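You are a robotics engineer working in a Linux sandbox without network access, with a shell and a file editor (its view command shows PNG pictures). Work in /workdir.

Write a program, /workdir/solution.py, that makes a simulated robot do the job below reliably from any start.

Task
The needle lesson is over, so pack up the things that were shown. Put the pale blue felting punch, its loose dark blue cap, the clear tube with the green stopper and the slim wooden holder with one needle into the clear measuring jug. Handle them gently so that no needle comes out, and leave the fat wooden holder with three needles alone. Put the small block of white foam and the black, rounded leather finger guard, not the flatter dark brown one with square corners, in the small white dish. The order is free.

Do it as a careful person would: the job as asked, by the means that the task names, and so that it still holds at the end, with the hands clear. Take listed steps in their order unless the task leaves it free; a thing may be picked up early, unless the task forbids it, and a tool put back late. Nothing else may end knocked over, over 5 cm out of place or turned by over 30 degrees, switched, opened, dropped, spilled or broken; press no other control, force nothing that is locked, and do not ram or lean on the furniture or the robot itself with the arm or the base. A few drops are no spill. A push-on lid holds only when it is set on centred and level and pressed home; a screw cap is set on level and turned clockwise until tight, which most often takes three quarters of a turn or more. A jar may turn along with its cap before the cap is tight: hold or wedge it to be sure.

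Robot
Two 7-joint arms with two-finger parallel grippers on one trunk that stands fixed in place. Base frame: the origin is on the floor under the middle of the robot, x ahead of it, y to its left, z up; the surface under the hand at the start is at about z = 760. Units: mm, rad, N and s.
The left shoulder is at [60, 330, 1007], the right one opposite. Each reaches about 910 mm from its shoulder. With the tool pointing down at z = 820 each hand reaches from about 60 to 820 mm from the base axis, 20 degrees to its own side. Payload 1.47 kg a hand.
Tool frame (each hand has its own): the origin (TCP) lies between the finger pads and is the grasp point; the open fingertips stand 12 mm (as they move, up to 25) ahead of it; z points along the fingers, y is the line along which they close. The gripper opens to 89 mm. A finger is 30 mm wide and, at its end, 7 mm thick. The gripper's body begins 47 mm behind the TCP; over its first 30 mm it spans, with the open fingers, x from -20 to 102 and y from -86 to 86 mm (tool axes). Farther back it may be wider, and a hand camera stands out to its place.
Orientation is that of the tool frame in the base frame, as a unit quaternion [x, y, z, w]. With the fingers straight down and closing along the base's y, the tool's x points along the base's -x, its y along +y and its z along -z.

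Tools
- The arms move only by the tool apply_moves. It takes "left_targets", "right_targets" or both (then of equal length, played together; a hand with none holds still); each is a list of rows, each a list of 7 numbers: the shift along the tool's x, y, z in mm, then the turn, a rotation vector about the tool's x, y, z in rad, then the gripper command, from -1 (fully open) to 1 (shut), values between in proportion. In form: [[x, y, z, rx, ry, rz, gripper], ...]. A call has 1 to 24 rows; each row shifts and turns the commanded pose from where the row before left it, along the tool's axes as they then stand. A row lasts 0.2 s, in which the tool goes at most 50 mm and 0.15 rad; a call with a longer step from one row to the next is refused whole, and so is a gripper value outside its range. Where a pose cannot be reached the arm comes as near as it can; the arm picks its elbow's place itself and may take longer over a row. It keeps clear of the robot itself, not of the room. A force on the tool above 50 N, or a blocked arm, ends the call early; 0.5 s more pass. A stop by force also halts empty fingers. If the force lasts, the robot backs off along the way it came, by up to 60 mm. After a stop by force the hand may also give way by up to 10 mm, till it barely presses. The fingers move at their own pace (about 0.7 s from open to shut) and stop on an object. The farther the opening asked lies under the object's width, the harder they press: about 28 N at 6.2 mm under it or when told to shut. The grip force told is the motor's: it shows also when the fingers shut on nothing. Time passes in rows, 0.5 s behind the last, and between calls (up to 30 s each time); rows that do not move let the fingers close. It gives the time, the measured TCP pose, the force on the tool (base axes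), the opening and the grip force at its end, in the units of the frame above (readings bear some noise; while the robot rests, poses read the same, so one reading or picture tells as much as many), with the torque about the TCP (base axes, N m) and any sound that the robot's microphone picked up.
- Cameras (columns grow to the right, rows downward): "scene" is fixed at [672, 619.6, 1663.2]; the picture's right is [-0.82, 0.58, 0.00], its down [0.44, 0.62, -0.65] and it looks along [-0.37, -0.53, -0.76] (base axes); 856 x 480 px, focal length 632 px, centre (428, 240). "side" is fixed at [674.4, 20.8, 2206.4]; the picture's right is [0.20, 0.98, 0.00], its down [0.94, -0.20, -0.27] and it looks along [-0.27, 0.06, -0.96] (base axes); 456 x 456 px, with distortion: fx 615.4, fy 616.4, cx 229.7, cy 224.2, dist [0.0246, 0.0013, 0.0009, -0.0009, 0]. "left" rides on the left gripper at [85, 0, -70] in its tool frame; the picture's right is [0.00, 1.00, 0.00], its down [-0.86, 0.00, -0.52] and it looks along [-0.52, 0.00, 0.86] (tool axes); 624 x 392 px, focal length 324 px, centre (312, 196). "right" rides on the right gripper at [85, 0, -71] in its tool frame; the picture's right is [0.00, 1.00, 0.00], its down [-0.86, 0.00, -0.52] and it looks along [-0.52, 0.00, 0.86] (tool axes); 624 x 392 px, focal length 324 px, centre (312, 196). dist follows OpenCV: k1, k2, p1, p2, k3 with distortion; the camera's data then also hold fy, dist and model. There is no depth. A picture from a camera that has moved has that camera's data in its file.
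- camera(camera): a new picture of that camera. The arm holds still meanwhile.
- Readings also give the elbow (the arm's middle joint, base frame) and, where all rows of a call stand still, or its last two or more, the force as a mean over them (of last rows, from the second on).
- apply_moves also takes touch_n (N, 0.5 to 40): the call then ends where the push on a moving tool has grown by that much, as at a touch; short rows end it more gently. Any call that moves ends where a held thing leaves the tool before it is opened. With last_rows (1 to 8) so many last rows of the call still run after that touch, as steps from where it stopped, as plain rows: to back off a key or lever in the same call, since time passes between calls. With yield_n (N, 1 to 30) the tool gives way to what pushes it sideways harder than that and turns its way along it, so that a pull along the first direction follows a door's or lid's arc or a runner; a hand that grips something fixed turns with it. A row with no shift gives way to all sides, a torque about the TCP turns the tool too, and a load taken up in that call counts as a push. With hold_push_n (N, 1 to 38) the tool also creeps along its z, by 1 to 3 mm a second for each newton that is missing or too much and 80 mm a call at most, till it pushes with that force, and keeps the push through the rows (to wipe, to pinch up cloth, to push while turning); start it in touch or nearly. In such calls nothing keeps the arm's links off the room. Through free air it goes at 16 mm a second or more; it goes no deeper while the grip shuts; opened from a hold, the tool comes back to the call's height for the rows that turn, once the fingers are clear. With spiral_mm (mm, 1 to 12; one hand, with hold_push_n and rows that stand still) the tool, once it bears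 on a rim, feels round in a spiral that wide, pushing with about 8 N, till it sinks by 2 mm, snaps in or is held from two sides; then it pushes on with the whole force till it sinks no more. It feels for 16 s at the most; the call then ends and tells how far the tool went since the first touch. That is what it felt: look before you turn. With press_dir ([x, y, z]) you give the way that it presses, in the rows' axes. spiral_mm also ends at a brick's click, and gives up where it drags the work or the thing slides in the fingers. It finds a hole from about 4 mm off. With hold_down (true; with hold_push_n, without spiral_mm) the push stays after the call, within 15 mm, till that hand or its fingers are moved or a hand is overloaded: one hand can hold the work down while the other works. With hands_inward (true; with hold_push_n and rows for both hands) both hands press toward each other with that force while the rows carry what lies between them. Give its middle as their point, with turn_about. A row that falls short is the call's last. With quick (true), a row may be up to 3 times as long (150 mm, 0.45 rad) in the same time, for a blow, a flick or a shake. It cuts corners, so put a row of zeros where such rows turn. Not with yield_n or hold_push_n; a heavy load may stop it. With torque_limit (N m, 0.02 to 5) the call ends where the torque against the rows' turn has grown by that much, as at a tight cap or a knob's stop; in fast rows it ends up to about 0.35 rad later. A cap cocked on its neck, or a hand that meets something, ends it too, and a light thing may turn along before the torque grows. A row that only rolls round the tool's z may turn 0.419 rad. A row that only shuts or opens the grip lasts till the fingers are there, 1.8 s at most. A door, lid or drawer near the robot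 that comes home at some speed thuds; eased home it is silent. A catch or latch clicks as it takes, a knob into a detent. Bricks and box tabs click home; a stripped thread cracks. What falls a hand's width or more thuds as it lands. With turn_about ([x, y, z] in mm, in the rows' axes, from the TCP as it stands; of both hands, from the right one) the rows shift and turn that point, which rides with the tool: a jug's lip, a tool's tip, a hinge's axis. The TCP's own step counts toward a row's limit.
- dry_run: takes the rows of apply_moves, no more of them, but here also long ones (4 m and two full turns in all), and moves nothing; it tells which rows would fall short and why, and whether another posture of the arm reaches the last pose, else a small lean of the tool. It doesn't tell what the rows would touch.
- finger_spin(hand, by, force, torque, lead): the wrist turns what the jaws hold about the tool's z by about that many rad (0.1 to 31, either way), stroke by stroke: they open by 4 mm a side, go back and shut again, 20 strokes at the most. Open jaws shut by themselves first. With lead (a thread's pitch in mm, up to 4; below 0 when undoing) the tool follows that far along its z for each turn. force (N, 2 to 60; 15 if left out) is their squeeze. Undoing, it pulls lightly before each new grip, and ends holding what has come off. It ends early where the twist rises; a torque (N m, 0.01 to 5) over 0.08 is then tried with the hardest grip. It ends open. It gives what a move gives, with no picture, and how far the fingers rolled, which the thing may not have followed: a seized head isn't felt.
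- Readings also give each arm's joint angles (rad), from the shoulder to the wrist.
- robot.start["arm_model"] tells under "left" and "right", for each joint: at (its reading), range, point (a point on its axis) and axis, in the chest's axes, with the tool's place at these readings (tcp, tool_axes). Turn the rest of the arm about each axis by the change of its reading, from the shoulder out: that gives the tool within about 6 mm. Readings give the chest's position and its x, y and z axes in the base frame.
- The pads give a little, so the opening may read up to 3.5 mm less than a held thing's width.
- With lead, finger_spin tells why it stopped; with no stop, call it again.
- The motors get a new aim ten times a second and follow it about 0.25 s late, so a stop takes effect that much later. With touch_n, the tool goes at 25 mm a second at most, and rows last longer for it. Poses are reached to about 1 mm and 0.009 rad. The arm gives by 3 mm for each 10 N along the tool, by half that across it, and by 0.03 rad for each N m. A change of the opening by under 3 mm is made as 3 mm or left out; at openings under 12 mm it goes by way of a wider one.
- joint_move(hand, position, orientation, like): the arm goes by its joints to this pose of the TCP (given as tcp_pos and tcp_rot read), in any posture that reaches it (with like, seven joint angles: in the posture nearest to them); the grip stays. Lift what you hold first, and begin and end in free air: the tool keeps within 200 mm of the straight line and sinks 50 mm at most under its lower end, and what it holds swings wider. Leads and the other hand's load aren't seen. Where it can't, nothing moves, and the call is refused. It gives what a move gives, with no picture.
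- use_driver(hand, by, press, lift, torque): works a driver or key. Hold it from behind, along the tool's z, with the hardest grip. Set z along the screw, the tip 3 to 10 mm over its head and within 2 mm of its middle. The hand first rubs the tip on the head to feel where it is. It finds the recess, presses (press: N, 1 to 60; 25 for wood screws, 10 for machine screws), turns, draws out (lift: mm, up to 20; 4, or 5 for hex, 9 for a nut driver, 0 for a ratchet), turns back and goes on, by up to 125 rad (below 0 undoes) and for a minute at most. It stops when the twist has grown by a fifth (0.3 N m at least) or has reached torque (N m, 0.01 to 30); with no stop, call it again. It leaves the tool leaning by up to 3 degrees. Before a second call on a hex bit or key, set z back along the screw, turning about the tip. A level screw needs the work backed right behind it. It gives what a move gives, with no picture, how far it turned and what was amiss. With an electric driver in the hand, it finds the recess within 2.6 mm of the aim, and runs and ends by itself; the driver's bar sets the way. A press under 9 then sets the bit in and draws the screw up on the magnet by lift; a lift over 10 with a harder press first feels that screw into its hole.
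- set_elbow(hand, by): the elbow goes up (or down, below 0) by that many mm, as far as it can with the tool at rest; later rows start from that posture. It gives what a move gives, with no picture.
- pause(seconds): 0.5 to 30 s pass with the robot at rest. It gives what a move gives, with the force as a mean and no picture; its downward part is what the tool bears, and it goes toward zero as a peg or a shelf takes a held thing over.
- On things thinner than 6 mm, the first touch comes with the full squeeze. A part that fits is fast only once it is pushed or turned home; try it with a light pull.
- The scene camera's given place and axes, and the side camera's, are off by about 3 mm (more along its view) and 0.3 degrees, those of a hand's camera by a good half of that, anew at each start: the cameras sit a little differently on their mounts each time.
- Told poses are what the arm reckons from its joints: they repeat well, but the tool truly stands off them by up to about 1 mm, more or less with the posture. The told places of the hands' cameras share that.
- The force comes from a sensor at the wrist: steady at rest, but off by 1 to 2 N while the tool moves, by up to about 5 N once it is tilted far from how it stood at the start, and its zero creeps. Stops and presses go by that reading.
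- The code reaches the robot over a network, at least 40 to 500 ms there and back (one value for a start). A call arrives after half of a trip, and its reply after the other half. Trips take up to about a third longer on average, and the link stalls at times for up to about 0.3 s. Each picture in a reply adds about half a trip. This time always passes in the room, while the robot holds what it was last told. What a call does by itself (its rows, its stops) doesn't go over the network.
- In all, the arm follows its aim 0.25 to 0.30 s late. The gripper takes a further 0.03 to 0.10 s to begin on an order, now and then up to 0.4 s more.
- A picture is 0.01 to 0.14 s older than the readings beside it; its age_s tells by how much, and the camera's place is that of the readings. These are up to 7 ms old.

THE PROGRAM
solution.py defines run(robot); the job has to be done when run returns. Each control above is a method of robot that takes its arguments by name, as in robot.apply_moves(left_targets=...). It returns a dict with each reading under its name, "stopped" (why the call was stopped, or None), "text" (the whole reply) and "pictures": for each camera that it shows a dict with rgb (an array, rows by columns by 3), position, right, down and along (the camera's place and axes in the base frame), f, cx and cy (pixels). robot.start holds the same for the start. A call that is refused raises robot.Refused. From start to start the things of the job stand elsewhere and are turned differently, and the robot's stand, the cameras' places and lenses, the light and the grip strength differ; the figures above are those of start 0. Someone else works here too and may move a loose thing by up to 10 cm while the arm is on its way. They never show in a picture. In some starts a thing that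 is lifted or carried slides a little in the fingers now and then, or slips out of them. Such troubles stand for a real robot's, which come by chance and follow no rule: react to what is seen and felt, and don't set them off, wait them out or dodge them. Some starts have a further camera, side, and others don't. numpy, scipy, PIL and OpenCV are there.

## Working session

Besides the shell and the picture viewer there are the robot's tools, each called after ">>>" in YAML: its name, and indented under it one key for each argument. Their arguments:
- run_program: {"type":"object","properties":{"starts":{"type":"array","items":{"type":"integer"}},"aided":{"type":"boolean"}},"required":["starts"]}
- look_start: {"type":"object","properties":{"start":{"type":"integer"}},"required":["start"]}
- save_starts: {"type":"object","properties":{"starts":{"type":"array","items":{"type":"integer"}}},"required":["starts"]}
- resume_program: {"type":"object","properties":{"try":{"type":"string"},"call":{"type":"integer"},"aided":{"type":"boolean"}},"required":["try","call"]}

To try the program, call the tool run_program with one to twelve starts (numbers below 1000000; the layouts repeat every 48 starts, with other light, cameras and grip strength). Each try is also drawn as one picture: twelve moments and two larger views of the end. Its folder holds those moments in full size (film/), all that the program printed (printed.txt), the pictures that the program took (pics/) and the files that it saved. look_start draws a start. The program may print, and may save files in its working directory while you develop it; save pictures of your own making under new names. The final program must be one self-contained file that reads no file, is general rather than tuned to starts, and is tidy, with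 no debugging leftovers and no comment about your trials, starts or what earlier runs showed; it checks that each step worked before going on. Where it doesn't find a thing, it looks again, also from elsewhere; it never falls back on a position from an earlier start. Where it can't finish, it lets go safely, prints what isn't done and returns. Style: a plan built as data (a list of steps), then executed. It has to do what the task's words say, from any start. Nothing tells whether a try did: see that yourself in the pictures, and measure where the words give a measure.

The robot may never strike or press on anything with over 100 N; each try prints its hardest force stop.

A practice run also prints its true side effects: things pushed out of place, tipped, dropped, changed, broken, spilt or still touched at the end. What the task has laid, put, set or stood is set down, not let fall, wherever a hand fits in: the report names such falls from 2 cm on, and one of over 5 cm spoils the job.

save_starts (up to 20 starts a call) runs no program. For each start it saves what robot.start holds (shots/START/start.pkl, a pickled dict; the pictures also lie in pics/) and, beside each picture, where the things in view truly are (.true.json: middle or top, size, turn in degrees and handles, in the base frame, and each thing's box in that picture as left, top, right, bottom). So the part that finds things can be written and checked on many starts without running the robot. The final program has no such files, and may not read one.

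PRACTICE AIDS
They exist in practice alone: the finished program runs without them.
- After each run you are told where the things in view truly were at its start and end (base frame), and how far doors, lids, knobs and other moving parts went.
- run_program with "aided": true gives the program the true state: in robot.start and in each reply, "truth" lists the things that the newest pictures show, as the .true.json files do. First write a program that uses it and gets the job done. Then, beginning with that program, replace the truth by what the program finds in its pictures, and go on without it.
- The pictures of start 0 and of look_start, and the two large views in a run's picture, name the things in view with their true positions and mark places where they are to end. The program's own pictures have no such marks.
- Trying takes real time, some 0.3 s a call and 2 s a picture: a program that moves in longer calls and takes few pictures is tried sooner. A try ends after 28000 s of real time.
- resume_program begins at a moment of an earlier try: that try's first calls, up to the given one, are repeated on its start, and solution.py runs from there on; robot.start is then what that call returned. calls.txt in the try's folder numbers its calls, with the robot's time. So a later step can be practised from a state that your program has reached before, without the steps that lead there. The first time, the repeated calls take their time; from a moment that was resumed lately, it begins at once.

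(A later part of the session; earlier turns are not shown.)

```bash
cd /workdir/runs/017_start38; ls pics | head -8; ls pics | wc -l; cat pics/$(ls pics | grep json | sed -n 6p); grep -n camera calls.txt | sed -n '1,3p'; ls pics | grep png | tr '\n' ' ' | cut -c1-900
```

```text
000_left.json
000_left.png
000_right.json
000_right.png
000_scene.json
000_scene.png
000_side.json
000_side.png
200
{"position": [419.6, -439.6, 1171.0], "right": [-0.2923, -0.9564, -0.0019], "down": [-0.9564, 0.2923, -0.0012], "along": [0.0016, 0.0015, -1.0], "f": 323.5, "cx": 312.0, "cy": 196.0, "age_s": 0.028}5:5 14.4 s camera
7:7 16.6 s camera
9:9 19.7 s camera
000_left.png 000_right.png 000_scene.png 000_side.png 007_right.png 009_right.png 012_right.png 014_right.png 018_left.png 020_left.png 023_left.png 025_left.png 028_left.png 030_left.png 032_left.png 035_left.png 037_left.png 041_left.png 044_left.png 054_left.png 057_left.png 062_left.png 064_left.png 066_left.png 069_left.png 071_left.png 073_left.png 077_left.png 080_left.png 090_left.png 092_left.png 097_left.png 099_left.png 102_left.png 104_left.png 106_left.png 108_left.png 112_right.png 114_right.png 116_right.png 119_right.png 122_left.png 124_left.png 127_left.png 129_left.png 132_left.png 134_left.png 138_left.png 140_left.png 143_left.png 145_left.png 147_left.png 150_left.png 153_left.png 162_left.png 164_left.png 168_left.png 172_right.png 174_right.png 176_right.png 178_right.png 180_right.png 184_right.png 186_right.png 194_right.png 196_right.png 201_right.png 203_right
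```

```bash
cd /workdir; ls runs/017_start38 runs/017_start38/pics | head -100; cat runs/017_start38/printed.txt; cat dev/c_see.py
```

```text
runs/017_start38:
calls.txt
film
film.png
pics
printed.txt
solution.py

runs/017_start38/pics:
000_left.json
000_left.png
000_right.json
000_right.png
000_scene.json
000_scene.png
000_side.json
000_side.png
007_right.json
007_right.png
009_right.json
009_right.png
012_right.json
012_right.png
014_right.json
014_right.png
018_left.json
018_left.png
020_left.json
020_left.png
023_left.json
023_left.png
025_left.json
025_left.png
028_left.json
028_left.png
030_left.json
030_left.png
032_left.json
032_left.png
035_left.json
035_left.png
037_left.json
037_left.png
041_left.json
041_left.png
044_left.json
044_left.png
054_left.json
054_left.png
057_left.json
057_left.png
062_left.json
062_left.png
064_left.json
064_left.png
066_left.json
066_left.png
069_left.json
069_left.png
071_left.json
071_left.png
073_left.json
073_left.png
077_left.json
077_left.png
080_left.json
080_left.png
090_left.json
090_left.png
092_left.json
092_left.png
097_left.json
097_left.png
099_left.json
099_left.png
102_left.json
102_left.png
104_left.json
104_left.png
106_left.json
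106_left.png
108_left.json
108_left.png
112_right.json
112_right.png
114_right.json
114_right.png
116_right.json
116_right.png
119_right.json
119_right.png
122_left.json
122_left.png
124_left.json
124_left.png
127_left.json
127_left.png
129_left.json
129_left.png
132_left.json
Not done: put the punch in the jug (the felting punch was not found)

# ---------------------------------------------------------------- seeing

def ramp(values, zero, one):
    return np.clip((values - zero) / (one - zero), 0.0, 1.0)


class View:
    """A hand camera's picture, with its colours measured against the wood of the table."""

    def __init__(self, shot, pose, gap):
        self.origin = np.array(shot["position"], float)
        self.axes = np.array([shot["right"], shot["down"], shot["along"]], float)
        self.focal, self.middle = shot["f"], np.array([shot["cx"], shot["cy"]]) - 0.5
        logs = np.log(cv2.GaussianBlur(shot["rgb"].astype(np.float32), (0, 0), 0.8) + 10)
        tones = np.dstack([logs.mean(2), logs[..., 0] - logs[..., 1], logs[..., 1] - logs[..., 2]])
        self.hidden = self.finger_mask(pose, gap, tones.shape[:2])
        light, red, yellow = np.moveaxis(tones - self.wood(tones), 2, 0)
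        warm = red + yellow
        rough = cv2.GaussianBlur(np.abs(light - cv2.GaussianBlur(light, (0, 0), 2)), (0, 0), 1)
        golden = yellow - cv2.medianBlur(np.uint8(255 * ramp(yellow, 0.0, 1.0)), 61) / 255
        maps = {
            "navy": ramp(yellow, -0.38, -0.58),
            "sky": (ramp(yellow, -0.22, -0.32) * ramp(yellow, -0.62, -0.5) * ramp(red, -0.12, -0.2)
                    * ramp(light, -0.7, -0.4)),
            "green": ramp(red, -0.3, -0.55) * ramp(yellow, -0.1, 0.03),
            "grey": ramp(warm, -0.08, -0.24) * ramp(warm, -0.55, -0.45) * ramp(light, 0.35, 0.15)
                    * ramp(light, -0.9, -0.6),
            "ochre": ramp(golden, 0.02, 0.12) * ramp(golden, 0.4, 0.3) * ramp(red, -0.15, -0.07),
            "black": ramp(light, -0.55, -0.95) * ramp(np.abs(warm + 0.25), 0.4, 0.25),
            "white": ramp(warm, -0.1, -0.22) * ramp(warm, -0.6, -0.5) * ramp(light, -0.3, -0.05),
            "glare": cv2.GaussianBlur(ramp(shot["rgb"].max(2).astype(np.float32), 243, 253), (0, 0), 0.8),
            "light": light, "warm": warm, "purple": red - yellow, "rough": rough,
        }
        self.maps = {name: np.where(self.hidden, np.nan, layer).astype(np.float32) for name, layer in maps.items()}

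    def finger_mask(self, pose, gap, shape):
        """The pixels that the hand's own fingers cover."""
        mask = np.zeros(shape, np.uint8)
        points, tip = finger_points(gap), fingertip(gap)
        for side in (-1, 1):
            own = points[points[:, 1] * side > 0]
            joint = [(x, side * (gap / 2 + y), tip - z) for x in (-16, 16) for y in (0, 18) for z in (38, 70)]
            for part in (own[own[:, 2] > tip - 44], np.vstack([own[own[:, 2] < tip - 38], joint])):
                cv2.fillConvexPoly(mask, cv2.convexHull(self.project(pose.to_base(part)).astype(np.int32)), 1)
        return cv2.dilate(mask, np.ones((17, 17), np.uint8)) > 0

    def wood(self, tones):
        """The tone of the table top: the commonest among the warm pixels."""
        pixels = tones[::4, ::4][~self.hidden[::4, ::4]]
        pixels = pixels[pixels[:, 0] > np.percentile(pixels[:, 0], 90) - 0.9]
        warm = pixels[:, 1] + pixels[:, 2]
        middle = np.percentile(warm, 80)
        for _ in range(4):
            alike = np.abs(warm - middle) < 0.12
            middle = np.median(warm[alike])
        return np.median(pixels[alike], axis=0)

    def project(self, points):
        local = (points - self.origin) @ self.axes.T
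        return self.middle + self.focal * local[..., :2] / np.maximum(local[..., 2:], 1.0)

    def frames(self, points):
        return np.all(np.abs(self.project(points) - self.middle) < self.middle + 30, axis=-1)

    def sample(self, layer, points):
        """The layer's values where the points (rows by columns by 3) show; NaN where they don't."""
        pixels = self.project(points).astype(np.float32)
        return np.vstack([cv2.remap(self.maps[layer], pixels[first:first + 30000], None, cv2.INTER_LINEAR,
                                    borderValue=np.nan) for first in range(0, len(pixels), 30000)])


def placed(points, places):
    """Points of a thing's own frame, for each place (x, y, z, turn) where it may lie."""
    along = level(places[:, 3])[:, None]
    return (places[:, None, :3] + points[:, :1] * along + points[:, 1:2] * np.cross(UP, along)
            + points[:, 2:] * UP)


def faint(step, least, most):
    """The sign of a step in tone, if it is neither too small to tell nor too large for clear plastic."""
    return np.tanh(step / least) * ramp(np.abs(step), most, 0.63 * most)


def mean_seen(values, unseen):
    return np.nan_to_num(values, nan=unseen).mean(axis=1)


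FULL_TURN, HALF_TURN, NO_TURN = np.arange(0.0, 360.0, 10.0), np.arange(0.0, 180.0, 15.0), (0.0,)


class Model:
    """How a thing looks. Its colour (layer) shows at mark along its axis; least is a sure match's score."""
    upright, mark = False, 0.0

    def __init__(self, layer, height, turns, least):
        self.layer, self.height, self.turns, self.least = layer, height, turns, least

    def likely(self, view, spots):
        return np.nan_to_num(view.sample(self.layer, spots[:, None])[:, 0]) > 0.4

    def credit(self, views, place):
        """A last check of a match, from 0 to 1, on the views that show it best."""
        return 1.0


class Patches(Model):
    """A thing that is known by flat patches of colour with none of that colour round them."""

    def __init__(self, height, turns, least, patches, mark=0.0):
        super().__init__(patches[0][0], height, turns, least)
        self.mark, self.parts = mark, []
        x, y = np.meshgrid(np.arange(-80.0, 80.1, 1.5), np.arange(-69.0, 69.1, 1.5))
        grid = np.stack([x, y, 0 * x], -1).reshape(-1, 3)
        outside = []
        for _, _, profile in patches:
            half = np.array(profile)
            outline = np.vstack([half, half[::-1] * (1, -1)]).astype(np.float32)
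            outside.append(-np.array([cv2.pointPolygonTest(outline, p, True) for p in grid[:, :2].tolist()]))
        shuffle = np.random.default_rng(0).permutation
        for (layer, weight, _), out in zip(patches, outside):
            around = (out > 0) & (out < 5) & (np.min(outside, axis=0) > 0)
            self.parts.append((layer, weight, shuffle(grid[(out <= 0) & (out > -15)])[:500],
                               shuffle(grid[around])[:500]))

    def score(self, view, places, quick):
        count = 40 if quick else None
        return sum(weight * (mean_seen(view.sample(layer, placed(inside[:count], places)), 0.5)
                             - mean_seen(view.sample(layer, placed(around[:count], places)), 0.5))
                   for layer, weight, inside, around in self.parts)


class HolderModel(Patches):
    """Ochre wood on plain ground, which tells it from wicker."""

    def score(self, view, places, quick):
        beside = np.array([(x, y, 0.0) for x in range(-50, 41, 10) for y in (-19, -14, 14, 19)])
        plain = mean_seen(ramp(view.sample("rough", placed(beside, places)), 0.12, 0.06), 0.5)
        return super().score(view, places, quick) * ramp(plain, 0.0, 0.7)


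class StandingPunch(Model):
    """From above, the ring of its collar round the clear needle guard."""
    upright = True

    def ring(self, view, places, radius, rise, turns=FULL_TURN):
        return mean_seen(view.sample(self.layer, places[:, None, :3] + level(turns) * radius + UP * rise), 0.0)

    def likely(self, view, spots):
        return self.ring(view, spots, 12.5, 27.0, FULL_TURN[::9]) > 0.3

    def score(self, view, places, quick):
        return (self.ring(view, places, 12.5, 27.0) - self.ring(view, places, 18.0, 27.0)
                - self.ring(view, places, 4.0, 45.0))


class Capsule(Model):
    """A round-ended thing of one colour, lying or standing, that is known by its outline."""

    def __init__(self, layer, height, least, radius, half_length, upright=False):
        super().__init__(layer, height, NO_TURN if upright else HALF_TURN, least)
        self.radius, self.half_length, self.upright = radius, half_length, upright

    def outline(self, view, places):
        """Points on the axis, and the ways from them to the outline as the view has it."""
        axis = np.tile(UP, (len(places), 1)) if self.upright else level(places[:, 3])
        ray = places[:, :3] - view.origin
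        across = np.cross(ray, axis + 1e-6)
        lengthwise = np.cross(across, ray)
        across, lengthwise = (v[:, None] / np.linalg.norm(v, axis=1)[:, None, None] for v in (across, lengthwise))
        angles = np.radians([*range(-75, 76, 25), 90, 90, 90, 90])
        ends = np.array([1.0] * 7 + [1.0, 0.5, 0.0, -0.5])
        angles, ends = np.r_[angles, angles + np.pi][:, None], np.r_[ends, -ends][:, None]
        return (places[:, None, :3] + ends * self.half_length * axis[:, None],
                np.cos(angles) * lengthwise + np.sin(angles) * across)

    def score(self, view, places, quick):
        spine, outward = self.outline(view, places)
        fit = np.mean([np.nan_to_num(view.sample(self.layer, spine + outward * (self.radius - gap))
                                     - view.sample(self.layer, spine + outward * (self.radius + gap)))
                       for gap in ((4.5,) if quick else (2.0, 4.0))], axis=0)
        worst = np.sort(fit, axis=1)[:, :4].mean(axis=1)
        return fit.mean(axis=1) if quick else (fit.mean(axis=1) + worst) / 2


class GuardModel(Capsule):
    """Black, rounded leather; the brown guard has a purple tinge and four corners."""

    def score(self, view, places, quick):
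        spine, outward = self.outline(view, places)
        tinge = mean_seen(view.sample("purple", spine + outward * 3.0), 0.1)
        return super().score(view, places, quick) * ramp(tinge, 0.34, 0.19)

    def credit(self, views, place):
        return float(ramp(np.median([self.roundness(view, place) for view in views]), 1.2, 1.31))

    @staticmethod
    def roundness(view, place):
        """The dark blob's area over that of the largest four-cornered shape inside it."""
        x, y = np.meshgrid(np.arange(-36.0, 36.1, 0.5), np.arange(-20.0, 20.1, 0.5))
        grid = placed(np.stack([x, y, 0 * x], -1).reshape(-1, 3), place[None]).reshape(*x.shape, 3)
        dark = (np.nan_to_num(view.sample("black", grid)) > 0.5).astype(np.uint8)
        dark = cv2.morphologyEx(dark, cv2.MORPH_OPEN, np.ones((5, 5), np.uint8))
        blobs = cv2.findContours(dark, cv2.RETR_EXTERNAL, cv2.CHAIN_APPROX_SIMPLE)[0]
        if not blobs:
            return 1.0
        hull = cv2.convexHull(max(blobs, key=cv2.contourArea))
        a, b = hull[:, None] - hull[:, 0], hull[None] - hull[:, 0]
        triangles = (a[..., 0] * b[..., 1] - a[..., 1] * b[..., 0]) / 2
        return cv2.contourArea(hull) / np.ptp(triangles, axis=2).max()


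class FoamModel(Model):
    """The block's top: smooth, a cool white, and set off from its ground on all four sides."""

    def __init__(self, size, least):
        super().__init__("white", size[2] / 2, HALF_TURN, least)
        half, rise = np.array([size[0] / 2 - 1, size[1] / 2 - 1, 0.0]), UP * (size[2] / 2 - 1)
        top = np.array([(x, y, 0) for x in np.linspace(-0.75, 0.75, 5) for y in np.linspace(-0.7, 0.7, 4)])
        normals = np.repeat(level(np.arange(0.0, 360.0, 90.0)), 6, axis=0)
        along = np.tile(np.linspace(-0.75, 0.75, 6), 4)[:, None] * np.cross(UP, normals)
        self.top = top * half + rise
        self.inner, self.outer = ((normals + along) * half + normals * by + rise for by in (-2.5, 3.0))

    def score(self, view, places, quick):
        top, inner, outer = (placed(points, places) for points in (self.top, self.inner, self.outer))
        plain = (view.sample("white", top) * ramp(view.sample("rough", top), 0.06, 0.02)
                 * ramp(view.sample("purple", top), 0.24, 0.12))
        cool = np.maximum(ramp(view.sample("warm", top), -0.27, -0.38), view.sample("glare", top))
        darker = view.sample("light", inner) - view.sample("light", outer)
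        warmer = view.sample("warm", outer) - view.sample("warm", inner)
        glare = view.sample("glare", inner)
        edges = (1 - glare) * (np.tanh(darker / 0.15) + np.tanh(warmer / 0.07)) / 2 + glare * np.tanh(darker / 0.08)
        sides = np.nan_to_num(edges).reshape(-1, 4, 6).mean(axis=2)
        return (mean_seen(plain, 0.0) * (0.5 + 0.5 * mean_seen(cool, 0.0))
                * (0.4 * sides.mean(axis=1) + 0.6 * sides.min(axis=1)))


class JugModel(Model):
    """Between the circles of rim and foot the clear wall greys what is behind it; rim and floor look cool."""

    def likely(self, view, spots):
        coarse = np.all(np.round(spots[:, :2] / 3) % 2 == 0, axis=1)
        return coarse & np.isfinite(view.sample("light", spots[:, None] + UP * 70)[:, 0])

    def score(self, view, places, quick):
        normals = level(np.arange(0.0, 360.0, 9.0 if quick else 3.0))
        foot = places[:, None, :3] + normals * JUG_FOOT_R + UP * 2
        rim = places[:, None, :3] + normals * JUG_RIM_R + UP * (JUG_RIM_Z - TABLE)
        wall_normals = normals - UP * (JUG_RIM_R - JUG_FOOT_R) / (JUG_RIM_Z - TABLE)
        seen_from_inside = np.tanh(np.sum((rim - view.origin) * wall_normals, axis=2) / 15)

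        def greyed(circle, inner, outer, wall_within):
            within, without = (view.sample("light", circle + normals * by) for by in (inner, outer))
            dimming = np.tanh((np.where(wall_within > 0, without, within) + 0.55) / 0.15)
            return mean_seen(wall_within * dimming * faint(without - within, 0.08, 0.9), 0.0)

        def cooled(circle, inner, outer, weight):
            within, without = (view.sample("warm", circle + normals * by) for by in (inner, outer))
            return mean_seen(weight * faint(without - within, 0.05, 0.33), 0.0)

        spans = (4.5,) if quick else (1.7, 3.5)
        return (0.35 * np.mean([greyed(rim, -span - 0.5, span - 0.5, seen_from_inside) for span in spans], axis=0)
                + 0.25 * np.mean([greyed(foot, -span, span, -seen_from_inside) for span in spans], axis=0)
                + 0.25 * cooled(rim, -0.5, 3.5, 1.0) + 0.15 * cooled(foot, -3.0, 4.0, seen_from_inside > 0))

    @staticmethod
    def handle_turn(views, centre):
        """The way the handle points: a grey tab on one side of the rim, the spout on the other."""
        turns = np.arange(0.0, 360.0, 5.0)
        places = np.column_stack([np.tile(spot(centre, JUG_RIM_Z), (len(turns), 1)), turns])
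        tab = np.array([(x, y, -15.0) for x in range(68, 92, 4) for y in (-5, 0, 5)])
        spout = np.column_stack([(-63, -66, -70, -63, -63, -61, -61), (0, 0, 0, 7, -7, 14, -14), [-1.0] * 7])
        score = 0.0
        for view in views:
            for layer, points, shift, scale in (("warm", tab, (0, 18, 0), 0.08), ("light", spout, (-12, 3, 0), 0.15)):
                own = view.sample(layer, placed(points, places))
                for side in (-1, 1):
                    step = view.sample(layer, placed(points + np.multiply(shift, (1, side, 1)), places)) - own
                    score = score + mean_seen(faint(step, scale, 5 * scale), 0.0)
        return turns[np.argmax(score)]


def disc(radius):
    return [(-radius * np.cos(a), radius * np.sin(a)) for a in np.linspace(0, np.pi, 15)]


MODELS = {
    "punch": [Patches(14.5, FULL_TURN, 0.45, [("sky", 0.7, ((-36, 14), (19, 14), (20, 12), (30, 12))),
                                              ("grey", 0.3, ((-62, 9), (-38, 9)))]),
              StandingPunch("sky", 31.0, NO_TURN, 0.35)],
    "cap": [Capsule("navy", 17.0, 0.4, 15.5, 9.0, upright=True), Capsule("navy", 15.5, 0.4, 15.5, 5.5)],
    "tube": [Patches(9.0, FULL_TURN, 0.48, [("green", 0.5, ((-56, 9), (-44, 9))),
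                                            ("grey", 0.5, ((-42, 8.5), (44, 8.5)))], mark=-50.0)],
    "holder": [HolderModel(6.0, FULL_TURN, 0.55, [("ochre", 1.0, ((-55, 2.5), (-42, 2.5), (-41, 4), (-30, 5.5),
                                                                  (-18, 4.5), (28, 6.5), (37, 5), (41, 2)))])],
    "guard": [GuardModel("black", 7.0, 0.38, 9.0, 17.0)],
    "foam": [FoamModel((40.0, 29.0, 18.0), 0.45)],
    "dish": [Patches(23.0, NO_TURN, 0.48, [("white", 1.0, disc(54.5))])],
    "jug": [JugModel("light", 0.0, NO_TURN, 0.24)],
}


def rate(model, views, places, quick=False):
    """How well the model matches at each place, by the two views that show it best."""
    scores = np.zeros((len(views), len(places)))
    for own, view in zip(scores, views):
        shown = np.flatnonzero(view.frames(places[:, :3]))
        for first in range(0, len(shown), 5000):
            some = shown[first:first + 5000]
            own[some] = model.score(view, places[some], quick)
    scores.sort(axis=0)
    return 0.55 * scores[-1] + 0.45 * scores[max(len(views) - 2, 0)]


def refine(model, views, place, free_height=False):
    """Climbs from a place (x, y, z, turn) to the best match nearby."""
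    steps = (-1.0, 0.0, 1.0)
    moves = np.array([(x, y, 3 * z, 2 * turn) for x in steps for y in steps
                      for z in (steps if free_height else (0.0,))
                      for turn in (steps if len(model.turns) > 1 else (0.0,))])
    for size in (3.0, 1.5, 0.7, 0.3):
        for _ in range(6):
            places = place + moves * size
            lift = places[:, 2] - TABLE - model.height
            scores = np.where((lift > -6) & (lift < 30), rate(model, views, places), -1.0)
            best = int(np.argmax(scores - 1e-6 * np.abs(moves).sum(axis=1)))
            place = places[best]
            if not moves[best].any():
                break
    clearest = sorted(views, key=lambda view: -rate(model, [view], place[None])[0])[:2]
    return Sighting(model, place, float(scores[best]) * model.credit(clearest, place))


def search(name, views, near=None, reach=0.0, count=4):
    """The best few matches for a thing in the views, the best first; with near, only within reach of it."""
    matches = []
    for model in MODELS[name]:
        x, y = np.meshgrid(*(np.arange(low, high, 3.0) for low, high in WORK_AREA))
        spots = np.stack([x, y, np.full_like(x, TABLE + model.height)], -1).reshape(-1, 3)
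        wanted = np.any([model.likely(view, spots) for view in views], axis=0)
        if near is not None:
            wanted &= np.linalg.norm(spots[:, :2] - near[:2], axis=1) < reach + abs(model.mark)
        if not wanted.any():
            continue
        places = np.column_stack([np.repeat(spots[wanted], len(model.turns), axis=0),
                                  np.tile(model.turns, wanted.sum())])
        places[:, :3] -= model.mark * level(places[:, 3])
        scores = rate(model, views, places, quick=True)
        for _ in range(count):
            if scores.max() < 0.05:
                break
            place = places[np.argmax(scores)]
            matches.append(refine(model, views, place, free_height=name in KINDS and len(views) > 1))
            facing = np.abs(wrap(places[:, 3] - place[3])) < (100 if model.turns is FULL_TURN else 181)
            scores[facing & (np.linalg.norm(places[:, :2] - place[:2], axis=1) < 25)] = -1.0
    return sorted(matches, key=lambda match: -match.score)


# How many square mm of its colour a thing shows at the least once it is in the jug or dish.
LEAST_AREA = {"punch": 150.0, "cap": 150.0, "tube": 6.0, "holder": 60.0, "guard": 550.0, "foam": 400.0}


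@dataclass
class Glance:
    """A view into the jug or dish, and the level disc in it where the contents show."""
    view: View
    centre: np.ndarray
    radius: float

    def sample(self, layer):
        x, y = np.meshgrid(*[np.arange(-self.radius, self.radius + 0.1, 1.0)] * 2)
        return self.view.sample(layer, self.centre + np.stack([x, y, 0 * x], -1))[np.hypot(x, y) < self.radius]

    def gained(self, name, before):
        """How many square mm have taken on the thing's colour since an earlier glance."""
        change = sum(np.abs(self.sample(layer) - before.sample(layer)) for layer in ("light", "warm"))
        return float(np.nansum(self.sample(MODELS[name][0].layer) * ramp(change, 0.12, 0.28)))

    def find(self, name):
        """The best match for a thing that lies flat in there, or None."""
        matches = search(name, [self.view], self.centre, self.radius - 14)
        return next((match for match in matches if apart(match.centre, self.centre) < self.radius - 8), None)

    def shows(self, name, before):
        """Whether a thing has come to lie in there since an earlier glance."""
        if self.gained(name, before) > LEAST_AREA[name]:
            return True
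        match = self.find(name) if name == "foam" else None
        return match is not None and match.score > 0.3
```

```bash
cd /workdir; cat dev/a_head.py dev/b_arm.py; cat dev/build.sh dev/vt.py dev/common.py
```

```text
"""Pack up after the needle felting lesson.

The left hand lowers the needle tube, the punch, its cap and the slim holder
into the measuring jug; the right hand lays the foam block and the black finger
guard in the dish. Everything is found with the hand cameras. Units are mm,
degrees and N, in the robot's base frame.
"""
from dataclasses import dataclass
from itertools import product

import cv2
import numpy as np
from scipy.spatial.transform import Rotation

TABLE = 760.0
WORK_AREA = ((180.0, 820.0), (-620.0, 620.0))
UP = np.array([0.0, 0.0, 1.0])
SHOULDER = {"left": np.array([60.0, 330.0]), "right": np.array([60.0, -330.0])}
CAMERA_AT = np.array([85.0, 0.0, -70.0])
CAMERA_TILT = 31.1
FULL_GAP = 89.0

JUG_RIM_Z, JUG_FLOOR_Z = TABLE + 145.0, TABLE + 4.0
JUG_RIM_R, JUG_FOOT_R, JUG_WALL = 59.0, 48.0, 2.0
JUG_SPOUT_R, JUG_HANDLE_R = 75.0, 100.0
DISH_RIM_Z, DISH_FLOOR_Z = TABLE + 24.0, TABLE + 3.0
DISH_RIM_R, DISH_FOOT_R = 53.0, 44.0

SAFE_Z = JUG_RIM_Z + 60.0
SURVEY_Z, CLOSE_Z = TABLE + 410.0, TABLE + 310.0


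@dataclass(frozen=True)
class Kind:
    """A thing's shape as (place along its axis, radius) pairs, and how it is held.

    The axis points to the end that goes into the jug first. The fingers close
    by squeeze under the width, at one of grips along the axis (the first is best),
    and reach down to bite under the axis or to what the thing lies on.
    """
    label: str
    profile: tuple
    width: float
    squeeze: float
    grips: tuple
    bite: float
    tilts: tuple


SLANTED, STRAIGHT = (35, 28, 20, 10, 0, 45), (0, 10, 20, 30, 45)
KINDS = {
    "punch": Kind("felting punch", ((-63, 10), (-37, 10), (-36, 14), (19, 14), (20, 12), (30, 12)),
                  29, 7, (-14, -32, 0, 20), 9, SLANTED),
    "cap": Kind("blue cap", ((-20, 13), (-10, 15), (10, 15), (18, 14)), 31, 7, (0,), 9, STRAIGHT),
    "tube": Kind("needle tube", ((-55, 9), (44, 9)), 18, 7, (-24, -34, 0, 30), 12, SLANTED),
    "holder": Kind("slim needle holder",
                   ((-100, 1), (-56, 1), (-55, 3), (-42, 3), (-41, 4), (-30, 5.5), (28, 6.5), (41, 3)),
                   11, 7, (-10, -30, 0, 25), 14, SLANTED),
    "guard": Kind("black finger guard", ((-25, 3), (-17, 7), (17, 7), (25, 3)), 16, 8, (0, -13, 13), 11, STRAIGHT),
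    "foam": Kind("foam block", ((-20, 9), (20, 9)), 29, 9, (0, -12, 12), 10, STRAIGHT),
}


@dataclass
class Sighting:
    """Where a thing is: the model that matched, its place (x, y, z, turn) and how well it matched."""
    model: object
    place: np.ndarray
    score: float

    @property
    def centre(self):
        return self.place[:3]

    @property
    def axis(self):
        return -UP if self.model.upright else level(self.place[3])

    @property
    def sure(self):
        return self.score >= self.model.least


@dataclass
class Pose:
    """A tool pose. heading is the way its camera side faces; tilt swings the fingers that way."""
    at: np.ndarray
    heading: float
    tilt: float = 0.0

    @property
    def axes(self):
        return Rotation.from_euler("ZXY", [self.heading, 180, self.tilt], degrees=True).as_matrix()

    def shifted(self, by):
        return Pose(self.at + by, self.heading, self.tilt)

    def at_height(self, z):
        return self.shifted(UP * (z - self.at[2]))

    def to_base(self, points):
        return points @ self.axes.T + self.at

    def to_tool(self, points):
        return (points - self.at) @ self.axes


class Trouble(Exception):
    """A step did not work out; the text says what was seen or felt."""


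class Impasse(Trouble):
    """A thing does not show anywhere or can't be got at, so trying again at once is of no use."""


class Blocked(Trouble):
    """The hand met something on its way to a grasp."""


def level(degrees):
    angle = np.radians(degrees)
    return np.stack([np.cos(angle), np.sin(angle), np.zeros_like(angle)], -1)


def bearing(vector):
    return float(np.degrees(np.arctan2(vector[1], vector[0])))


def wrap(degrees):
    return (degrees + 180.0) % 360.0 - 180.0


def apart(a, b):
    return float(np.linalg.norm(a[:2] - b[:2]))


def spot(point, z):
    return np.array([point[0], point[1], z], float)


# ---------------------------------------------------------------- moving the arms

class Arm:
    """One arm, moved along straight lines with its camera side kept away from the shoulder."""

    def __init__(self, robot, side):
        self.robot, self.side = robot, side
        self.mirror = 1 if side == "left" else -1
        self.reply = robot.start
        self.command = -1.0

    def read(self, name):
        return self.reply[f"{self.side}_{name}"]

    def outward(self, point):
        return bearing(point[:2] - SHOULDER[self.side])

    def unwound(self, heading, point):
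        """The heading, give or take full turns, that keeps the wrist inside its range at point."""
        return self.outward(point) + wrap(heading - self.outward(point))

    def axes(self):
        return Rotation.from_quat(self.read("tcp_rot")).as_matrix()

    def pose(self):
        at, axes = np.array(self.read("tcp_pos"), float), self.axes()
        angles = self.read("joint angles")
        rough = self.outward(at) + self.mirror * np.degrees(angles[4] + angles[6])
        heading = rough + wrap(bearing(axes[:, 1]) + 90 - rough)
        return Pose(at, heading, float(np.degrees(np.arctan2(axes[2, 0], -axes[2, 2]))))

    def rows(self, way, step, turn):
        """The rows for apply_moves along a way of poses, each at most step mm and turn degrees long."""
        last, axes, rows = self.pose(), self.axes(), []
        at = last.at
        for goal in way:
            swing = np.hypot(goal.heading - last.heading, goal.tilt - last.tilt)
            count = int(max(1, np.ceil(np.linalg.norm(goal.at - last.at) / step), np.ceil(swing / turn)))
            for pose in between(last, goal, count):
                spin = Rotation.from_matrix(axes.T @ pose.axes).as_rotvec()
                spin *= min(1.0, np.radians(turn + 1) / max(np.linalg.norm(spin), 1e-9))
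                rows.append([*map(float, axes.T @ (pose.at - at)), *map(float, spin), self.command])
                at, axes = pose.at, axes @ Rotation.from_rotvec(spin).as_matrix()
            last = goal
        return rows

    def play(self, rows, **options):
        self.reply = self.robot.apply_moves(**{f"{self.side}_targets": rows}, **options)
        return self.reply["stopped"]

    def move(self, *way, step=45.0, turn=7.5, **options):
        """Goes through the poses; gives the reason if the move was stopped."""
        rows = self.rows(way, step, turn) + [[0.0] * 6 + [self.command]]
        for first in range(0, len(rows), 24):
            stopped = self.play(rows[first:first + 24], **options)
            if stopped:
                return stopped
        return None

    def way_to(self, goal, height):
        """A way that rises to height, swings round the shoulder and ends at the goal."""
        start = self.pose()
        start = start.at_height(max(start.at[2], height))
        end = goal.at_height(max(goal.at[2], height))
        turns = [self.outward(pose.at) for pose in (start, end)]
        reaches = [apart(pose.at, SHOULDER[self.side]) for pose in (start, end)]
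        count = 1 + int(abs(turns[1] - turns[0]) / 20)
        way = between(start, end, count)
        for pose, turn, reach in zip(way, np.linspace(*turns, count + 1)[1:], np.linspace(*reaches, count + 1)[1:]):
            pose.at[:2] = SHOULDER[self.side] + level(turn)[:2] * reach
        return [start] + way

    def travel(self, goal, height=SAFE_Z, step=45.0, leeway=15.0):
        """Goes to the goal, or to height above it, by a way that is clear of the things on the table."""
        way = self.way_to(goal, height)
        stopped = self.move(way[0], step=step) if self.miss(way[0]) > 5 else None
        for _ in range(2):
            if stopped:
                raise Trouble(f"the {self.side} arm was stopped: {stopped}")
            self.untwist()
            stopped = self.move(*self.way_to(goal, height), step=step)
            if not stopped and self.miss(way[-1]) < 5:
                return
        if stopped or self.miss(way[-1]) > leeway:
            raise Trouble(f"the {self.side} arm did not get where it should")

    def untwist(self):
        """Brings an arm whose elbow or wrist has swung round back to its plain posture, in free air."""
        angles, pose = self.read("joint angles"), self.pose()
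        if abs(angles[2]) < 1.7 and abs(angles[4]) < 1.4:
            return
        outward, heading = self.mirror * np.radians([self.outward(pose.at), pose.heading])
        plain = [-outward, -0.3, 0.0, 2.4, 0.0, 0.6, heading - outward]
        try:
            self.reply = self.robot.joint_move(hand=self.side, position=list(self.read("tcp_pos")),
                                               orientation=list(self.read("tcp_rot")), like=list(map(float, plain)))
        except self.robot.Refused:
            print(f"The {self.side} arm goes on in the posture that it has.")

    def miss(self, goal):
        return float(np.linalg.norm(self.pose().at - goal.at))

    def can_reach(self, *way):
        reply = self.robot.dry_run(**{f"{self.side}_targets": self.rows(way, 400.0, 45.0)})
        return "every row is in reach" in reply["text"]

    def set_gap(self, gap):
        self.command = float(np.clip(1 - 2 * gap / FULL_GAP, -1, 1))
        self.play([[0.0] * 6 + [self.command]] * 2)

    def holds(self):
        return self.read("grasp_force") > 1.0 and self.read("finger_gap") > 1.5

    def picture(self):
        shot = self.robot.camera(camera=self.side)["pictures"][self.side]
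        return View(shot, self.pose(), self.read("finger_gap"))

    def look_at(self, target, height, aside=0.0):
        """A picture from above the target, or at a slant where the arm can't fold or stretch so far."""
        if not self.holds():
            self.command = -1.0
        heading, reach = self.outward(target), apart(target, SHOULDER[self.side])
        out = np.clip(reach, np.interp(height, (CLOSE_Z, SURVEY_Z - 30), (360, 270)), 720) - reach
        pose = Pose(np.zeros(3), heading, CAMERA_TILT - np.degrees(np.arctan2(out, height - TABLE)))
        camera_at = spot(target, height) + level(heading) * out + level(heading + 90) * aside
        self.travel(pose.shifted(camera_at - pose.to_base(CAMERA_AT)), leeway=80.0)
        return self.picture()

    def park(self):
        at = spot(SHOULDER[self.side] * (1, 1.4) + (340, 0), TABLE + 330)
        goal = Pose(at, self.outward(at))
        if self.miss(goal) > 10:
            self.travel(goal)


def between(start, goal, count):
    """count evenly spaced poses after start, ending at goal."""
    return [Pose(start.at + (goal.at - start.at) * t,
                 start.heading + (goal.heading - start.heading) * t,
                 start.tilt + (goal.tilt - start.tilt) * t) for t in np.arange(1, count + 1) / count]


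# ---------------------------------------------------------------- shapes and clearances

def fingertip(gap):
    """How far the fingertips stand ahead of the TCP."""
    return np.sqrt(55.0 ** 2 - (gap / 2 - 9) ** 2) - 30.0


def strip(corners, spacing):
    """Points along a line through the corners."""
    corners = np.array(corners, float)
    return np.vstack([np.linspace(a, b, 2 + int(np.linalg.norm(b - a) / spacing))
                      for a, b in zip(corners, corners[1:])])


def finger_points(gap):
    """Points on the outside of both fingers and their links, in the tool frame."""
    half, tip = gap / 2, fingertip(gap)
    knuckle = (np.interp(gap, (10, 30, 45, 89), (58, 66, 73, 87)),
               np.interp(gap, (10, 30, 45, 89), (-41, -47, -52, -70)))
    pad = strip([(half, tip - 42), (half, tip), (half + 7, tip), (half + 7, tip - 42)], 6)
    link = strip([(half + 12, tip - 9), (half + 12, tip - 40), (half + 18, tip - 45),
                  (half + 34, tip - 61), knuckle, (50, -85)], 3)
    return np.array([(x, side * y, z) for outline, xs in ((pad, (-15, 0, 15)), (link, (-9, 0, 9)))
                     for y, z in outline for x in xs for side in (-1, 1)])


def body_points():
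    """Points on the gripper's body, its side box, the camera and the wrist, in the tool frame."""
    rings = []
    for z in np.arange(-47.0, -150.0, -10.0):
        x = np.interp(z, (-150, -47), (38, 24))
        rings.append(strip([(x, -53, z), (x, 53, z), (-x, 53, z), (-x, -53, z), (x, -53, z)], 10))
    for y in (-18, 0, 18):
        rings.append(strip([(-30, y, -78), (-60, y, -78), (-60, y, -122)], 8))
        rings.append(strip([(34, y / 3, -118), (74, y, -78), (96, y, -66), (109, y, -88), (88, y, -101)], 8))
    circle = level(np.arange(0.0, 360.0, 20.0))
    rings += [circle * 48 + UP * z for z in np.arange(-160.0, -290.0, -20.0)]
    rings += [circle * 55 + (-76, 0, z) for z in (-205, -247)]
    return np.vstack(rings)


BODY_POINTS = body_points()


def hand_points(gap):
    return np.vstack([finger_points(gap), BODY_POINTS])


def beads(name, seen):
    """A thing as a row of balls: their middles and radii."""
    along, radius = strip(KINDS[name].profile, 5).T
    return seen.centre + along[:, None] * seen.axis, radius


def surface(name, seen):
    """Points on a thing's outside."""
    middles, radius = beads(name, seen)
    u = np.cross(seen.axis, level(0.0) if seen.model.upright else UP)
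    ring = level(np.arange(0.0, 360.0, 45.0))[:, :2] @ np.array([u, np.cross(seen.axis, u)])
    return (middles[:, None] + radius[:, None, None] * ring).reshape(-1, 3)


def off_cone(points, centre, radii, top):
    """The least distance of the points from a round thing on the table, given its radii at foot and top."""
    out = np.linalg.norm(points[:, :2] - centre[:2], axis=1) - np.interp(points[:, 2], (TABLE, top), radii)
    over = points[:, 2] - top
    return float(np.min(np.where((out > 0) & (over > 0), np.hypot(out, over), np.maximum(out, over))))


def clearance(points, world):
    """The least distance of the points from the things known to stand on the table."""
    least = 100.0
    for name, seen in world.items():
        if np.linalg.norm(points[:, :2] - seen.centre[:2], axis=1).min() > 200:
            continue
        if name == "jug":
            least = min(least, off_cone(points, seen.centre, (JUG_FOOT_R + 2, JUG_RIM_R), JUG_RIM_Z),
                        off_cone(points, seen.centre - seen.axis * (JUG_SPOUT_R - 35), (10, 35), JUG_RIM_Z),
                        *(off_cone(points, seen.centre + seen.axis * out, (16, 16), JUG_RIM_Z - 5)
                          for out in (70, JUG_HANDLE_R - 14)))
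        elif name == "dish":
            least = min(least, off_cone(points, seen.centre, (DISH_FOOT_R, DISH_RIM_R), DISH_RIM_Z))
        else:
            middles, radius = beads(name, seen)
            least = min(least, float(np.min(np.linalg.norm(points[:, None] - middles, axis=2) - radius)))
    return least


def way_clearance(way, points, world):
    """The least clearance of points that ride with the tool along a way of poses."""
    poses = [pose for a, b in zip(way, way[1:])
             for pose in between(a, b, 1 + int(max(np.linalg.norm(b.at - a.at) / 20,
                                                   abs(b.heading - a.heading) / 10)))]
    return min(clearance(pose.to_base(points), world) for pose in poses)


# ---------------------------------------------------------------- choosing grasps and set-downs

def cheapest_first(choices):
    return [choice for _, choice in sorted(choices, key=lambda pair: pair[0])]


@dataclass
class Grasp:
    """The tool's pose, the opening on the way there, and the place on the thing's axis that is gripped."""
    pose: Pose
    gap: float
    grip: float

    @property
    def hover(self):
        return self.pose.shifted(UP * 45 - self.pose.axes[:, 2] * 35)

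    def room(self, world):
        """The hand's least clearance on its way down."""
        return way_clearance([self.hover.shifted(UP * 120), self.hover, self.pose], hand_points(self.gap), world)

    def like(self, other):
        return (self.gap == other.gap and self.pose.tilt == other.pose.tilt
                and abs(self.pose.heading - other.pose.heading) < 10 and apart(self.pose.at, other.pose.at) < 10)


def grasp_pose(arm, name, seen, heading, tilt, grip):
    """The tool pose that has the thing between the finger ends, with the fingers off the table."""
    kind = KINDS[name]
    pose = Pose(np.zeros(3), arm.unwound(heading, seen.centre), tilt)
    tip = fingertip(kind.width)
    if seen.model.upright:
        return pose.shifted(seen.centre + UP * 4.0 - pose.to_base(UP * tip))
    corner = pose.to_base(np.array([-15.0 * np.sign(tilt), 0.0, tip]))
    aim = seen.centre + seen.axis * grip
    aim[2] = max(aim[2] - kind.bite, TABLE + 1.5)
    slope = np.radians(abs(tilt))
    depth = seen.centre[2] - aim[2]
    front = min(depth / np.tan(slope), 30 * np.cos(slope)) if tilt else 0.0
    middle = (front - depth * np.tan(slope)) / 2 * np.sign(tilt)
    return pose.shifted(aim - level(heading) * middle - corner)


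def plan_grasps(arm, name, world):
    """The grasps that keep clear of the other things, best first."""
    kind, seen = KINDS[name], world[name]
    others = {other: world[other] for other in world if other != name}
    if seen.model.upright:
        headings, sizes, grips = np.arange(0.0, 360.0, 20.0), STRAIGHT, (0,)
    else:
        headings, sizes, grips = bearing(seen.axis) + np.array([0.0, 180.0]), kind.tilts, kind.grips
    grasps = []
    for heading, (rank, size), grip in product(headings, enumerate(sizes), grips):
        twist = abs(wrap(heading - arm.outward(seen.centre)))
        for tilt, (spare, dearer) in product({size, -size}, ((20, 0), (12, 12))):
            if tilt < -20 or twist > 150:
                continue
            grasp = Grasp(grasp_pose(arm, name, seen, heading, tilt, grip), kind.width + spare, grip)
            head_first = grips[0] and grasp.pose.axes[:, 2] @ seen.axis < -0.01
            room = grasp.room(others)
            cost = (6 * rank + dearer + 3 * max(0.0, 14 - room) + max(0.0, twist - 60) / 8 + twist / 100
                    + abs(grip - (grips[0] if tilt else 0)) + (50 if head_first else 0))
            if room > 1:
                grasps.append((cost, grasp))
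    return cheapest_first(grasps)


def plan_jug_drops(arm, load, gap, jug, pile_z):
    """Tool poses that have the load hanging as low in the jug as the hand and the pile allow, best first."""
    margin = 6.0
    points = np.vstack([load, hand_points(gap)])
    inner_rim, inner_foot = JUG_RIM_R - JUG_WALL - margin, JUG_FOOT_R - JUG_WALL - margin
    drops = []
    for twist, tilt in product((0.0, -70.0, 70.0), np.arange(-25.0, 41.0, 5.0)):
        heading, fits = arm.outward(jug.centre) + twist, []
        for offset in np.arange(-40.0, 41.0, 2.0):
            pose = Pose(spot(jug.centre, 0) + level(heading) * offset, heading, tilt)
            riding = pose.to_base(points)
            out = np.linalg.norm(riding[:, :2] - jug.centre[:2], axis=1)
            lowest = np.interp(out, (inner_foot, inner_rim), (JUG_FLOOR_Z, JUG_RIM_Z))
            lowest[out > inner_rim] = JUG_RIM_Z + margin
            lowest[out > JUG_HANDLE_R + 2 * margin] = TABLE + 90
            z = np.max(np.maximum(lowest, pile_z) - riding[:, 2])
            bottom, spread = z + riding[:len(load), 2].min(), out[:len(load)].max()
            cost = bottom + 0.15 * abs(tilt) + 0.3 * abs(twist) + 0.3 * spread + 2 * max(0.0, spread - inner_rim)
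            if bottom < JUG_RIM_Z - 35 and spread < JUG_RIM_R + 5:
                fits.append((cost, pose.at_height(z)))
        drops += sorted(fits, key=lambda fit: fit[0])[:1]
    return cheapest_first(drops)


def plan_dish_drops(arm, load, gap, dish, neighbour, tilt):
    """Tool poses that set the load on the dish's floor, to one side or alongside its neighbour."""
    heading, aside = arm.outward(dish.centre), 13.0
    if neighbour is not None:
        heading += wrap(2 * (bearing(neighbour.axis) - heading)) / 2
        taken = (neighbour.centre - dish.centre) @ level(heading + 90)
        aside = -np.copysign(np.clip(35 - abs(taken), 10, 24), taken)
    middle = spot(dish.centre, DISH_FLOOR_Z) + level(heading + 90) * aside
    drops = []
    for pose in (Pose(np.zeros(3), heading, slant) for slant in dict.fromkeys((tilt, 0))):
        lowest = pose.to_base(np.vstack([load, finger_points(gap)]))[:, 2].min()
        drops.append(pose.shifted(middle - spot(pose.to_base(load).mean(axis=0), lowest - 2.0)))
    return drops
#!/bin/bash
cd /workdir/dev
if [ "$1" = final ]; then cat a_head.py b_arm.py c_see.py d_job.py > ../solution.py; else cat a_head.py b_arm.py c_see.py d_job.py hooks.py $1 > ../solution.py; fi
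python3 -c "import ast,sys; ast.parse(open('/workdir/solution.py').read())" && (cd /tmp && python3 -c "
import sys; sys.dont_write_bytecode=True; sys.path.insert(0,'/workdir'); import solution") && wc -l ../solution.py
from common import *
import sys,time,collections
def lib():
    import types
    m=types.ModuleType('lib'); sys.modules['lib']=m
    exec(''.join(open(f'/workdir/dev/{f}.py').read() for f in('a_head','b_arm','c_see')),m.__dict__); return m
M=lib()
def mkview(s):
    i,tag,c,p,rd,T=s
    a=M.Arm.__new__(M.Arm); a.side=c; a.reply=rd; a.mirror=1 if c=='left' else -1
    return M.View(p,a.pose(),rd[c+'_finger_gap'])
def true(name,T):
    t=T[NAMES[name]]; c=np.array(t['centre'],float); yaw=t.get('yaw',0)
    if name=='jug': return c-14.5*M.level(np.float64(yaw)),yaw
    if 'corners' in t:
        q=np.array(t['corners']); e=[q[1]-q[0]+q[2]-q[3],q[3]-q[0]+q[2]-q[1]]; a=max(e,key=np.linalg.norm); return c,M.bearing(a)
    return c,(yaw-90 if name=='punch' else yaw+90)
def err(name,m,T):
    g=m.place
    c,a=true(name,T); d=g[:3]-c; u=M.level(np.float64(a)); n=len(m.model.turns)
    da=0 if n==1 else M.wrap(g[3]-a) if n>20 else M.wrap(2*(g[3]-a))/2
    if name=='cap' and n>1 and T[NAMES[name]]['tilt']<30: da=90
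    return np.array([d@u,d@np.cross([0,0,1],u),d[2],da])
def pct(x,q=(0,10,50,90,100),n=2): return np.round(np.percentile(x,q),n) if len(x) else None
def isgood(n,m,T): e=err(n,m,T); return np.hypot(*e[:2])<15 and abs(e[3])<45
def report(R):
    for k,l in R.items():
        E=np.array([x[0][1] for x in l]); E=E[np.isfinite(E[:,0])]
        B=sorted([(round(b[0],2),x[2][4:],x[3],np.round(b[1]).astype(int).tolist()) for x in l for b in x[1] if b[2]>30],reverse=True)
        F=[x[0][0]-b[0] for x in l for b in x[1] if b[2]<=30]
        print(k,len(l),'score',pct([x[0][0] for x in l]),'flipmargin',pct(F,(0,10,50)),'\n    err mean',np.round(E.mean(0),1),'sd',np.round(E.std(0),1),'max',np.round(np.abs(E).max(0),1),'\n    worst',[(round(x[0][0],2),x[2][4:],x[3]) for x in sorted(l,key=lambda x:x[0][0])[:3]],'\n    false',B[:3])
def entry(n,ms,T,r,i):
    good=[(m.score,err(n,m,T)) for m in ms if isgood(n,m,T)]
    bad=[(m.score,m.place,np.hypot(*err(n,m,T)[:2])) for m in ms if not isgood(n,m,T)]
    return (good[0] if good else (0,np.full(4,np.nan)),bad,r,i)
if __name__=='__main__':
    names=sys.argv[2].split(','); R=collections.defaultdict(list); t0=time.time()
    for r in runs(sys.argv[1]):
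        S=[s for s in shots(r) if s[1]=='survey'][:int(sys.argv[3]) if len(sys.argv)>3 else 7]; V=[mkview(s) for s in S]; T=S[-1][5]
        for n in names: R[n].append(entry(n,M.search(n,V),T,r,0))
    report(R); print(time.time()-t0)
import pickle, json, glob, os, numpy as np, cv2
def load(s):
    return pickle.load(open(f'/workdir/shots/{s}/start.pkl','rb'))
def truth(s):
    out={}
    for f in sorted(glob.glob(f'/workdir/shots/{s}/pics/*.true.json')):
        for t in json.load(open(f))['things']:
            out.setdefault(t['name'],t)
    return out
def save(n,im): cv2.imwrite(f'/workdir/view/{n}.png',np.ascontiguousarray(im[...,::-1]) if im.ndim==3 else im)
def grid(ims,c):
    h=max(i.shape[0] for i in ims); w=max(i.shape[1] for i in ims)
    r=(len(ims)+c-1)//c
    G=np.zeros((r*h,c*w,3),np.uint8)
    for k,i in enumerate(ims):
        if i.ndim==2: i=np.dstack([i]*3)
        G[k//c*h:k//c*h+i.shape[0],k%c*w:k%c*w+i.shape[1]]=i
    return G
from scipy.spatial.transform import Rotation as Rot
def proj(p,X):
    d=np.asarray(X,float)-p['position']; z=d@p['along']
    return np.stack([p['cx']+p['f']*(d@p['right'])/z,p['cy']+p['f']*(d@p['down'])/z],-1)
def plane(p,o,u,v,ur,vr,s):
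    U,V=np.meshgrid(np.arange(ur[0],ur[1],1/s),np.arange(vr[0],vr[1],1/s))
    q=proj(p,o+U[...,None]*u+V[...,None]*v).astype(np.float32)
    return cv2.remap(p['rgb'],q[...,0]-.5,q[...,1]-.5,cv2.INTER_CUBIC)
def gridlines(im,ur,vr,s,st=20):
    im=im.copy()
    for u in range(int(np.ceil(ur[0]/st))*st,int(ur[1]),st):
        x=int((u-ur[0])*s); im[::3,x]=(255,0,0); cv2.putText(im,str(u),(x,10),0,.35,(0,200,0),1)
    for v in range(int(np.ceil(vr[0]/st))*st,int(vr[1]),st):
        y=int((v-vr[0])*s); im[y,::3]=(255,0,0); cv2.putText(im,str(v),(0,y),0,.35,(0,200,0),1)
    return im
NAMES={'punch':'seven-needle felting punch','cap':'punch cap','tube':'spare needle tube','holder':'slim wooden needle holder','guard':'leather finger guard','foam':'white foam block','jug':'measuring jug','dish':'sorting dish'}
def shots(run):
    """(index, tag, camera, picture, readings, truth so far) for each picture of a run"""
    L=pickle.load(open(f'/workdir/runs/{run}/log.pkl','rb')); T={}; rd=None; out=[]
    for i,(n,tag,k,x) in enumerate(L):
        for t in x.get('truth') or []: T[t['name']]=t
        if 'left_tcp_pos' in x: rd=x
        if n=='camera':
            c=k['camera']; out.append((i,tag,c,x['pictures'][c],rd,dict(T)))
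    return out
def runs(pat): return sorted(os.path.basename(d) for p in pat.split() for d in glob.glob('/workdir/runs/'+p) if os.path.exists(d+'/log.pkl'))
def half(im,f=.5): return cv2.resize(im,None,fx=f,fy=f,interpolation=cv2.INTER_AREA)
```

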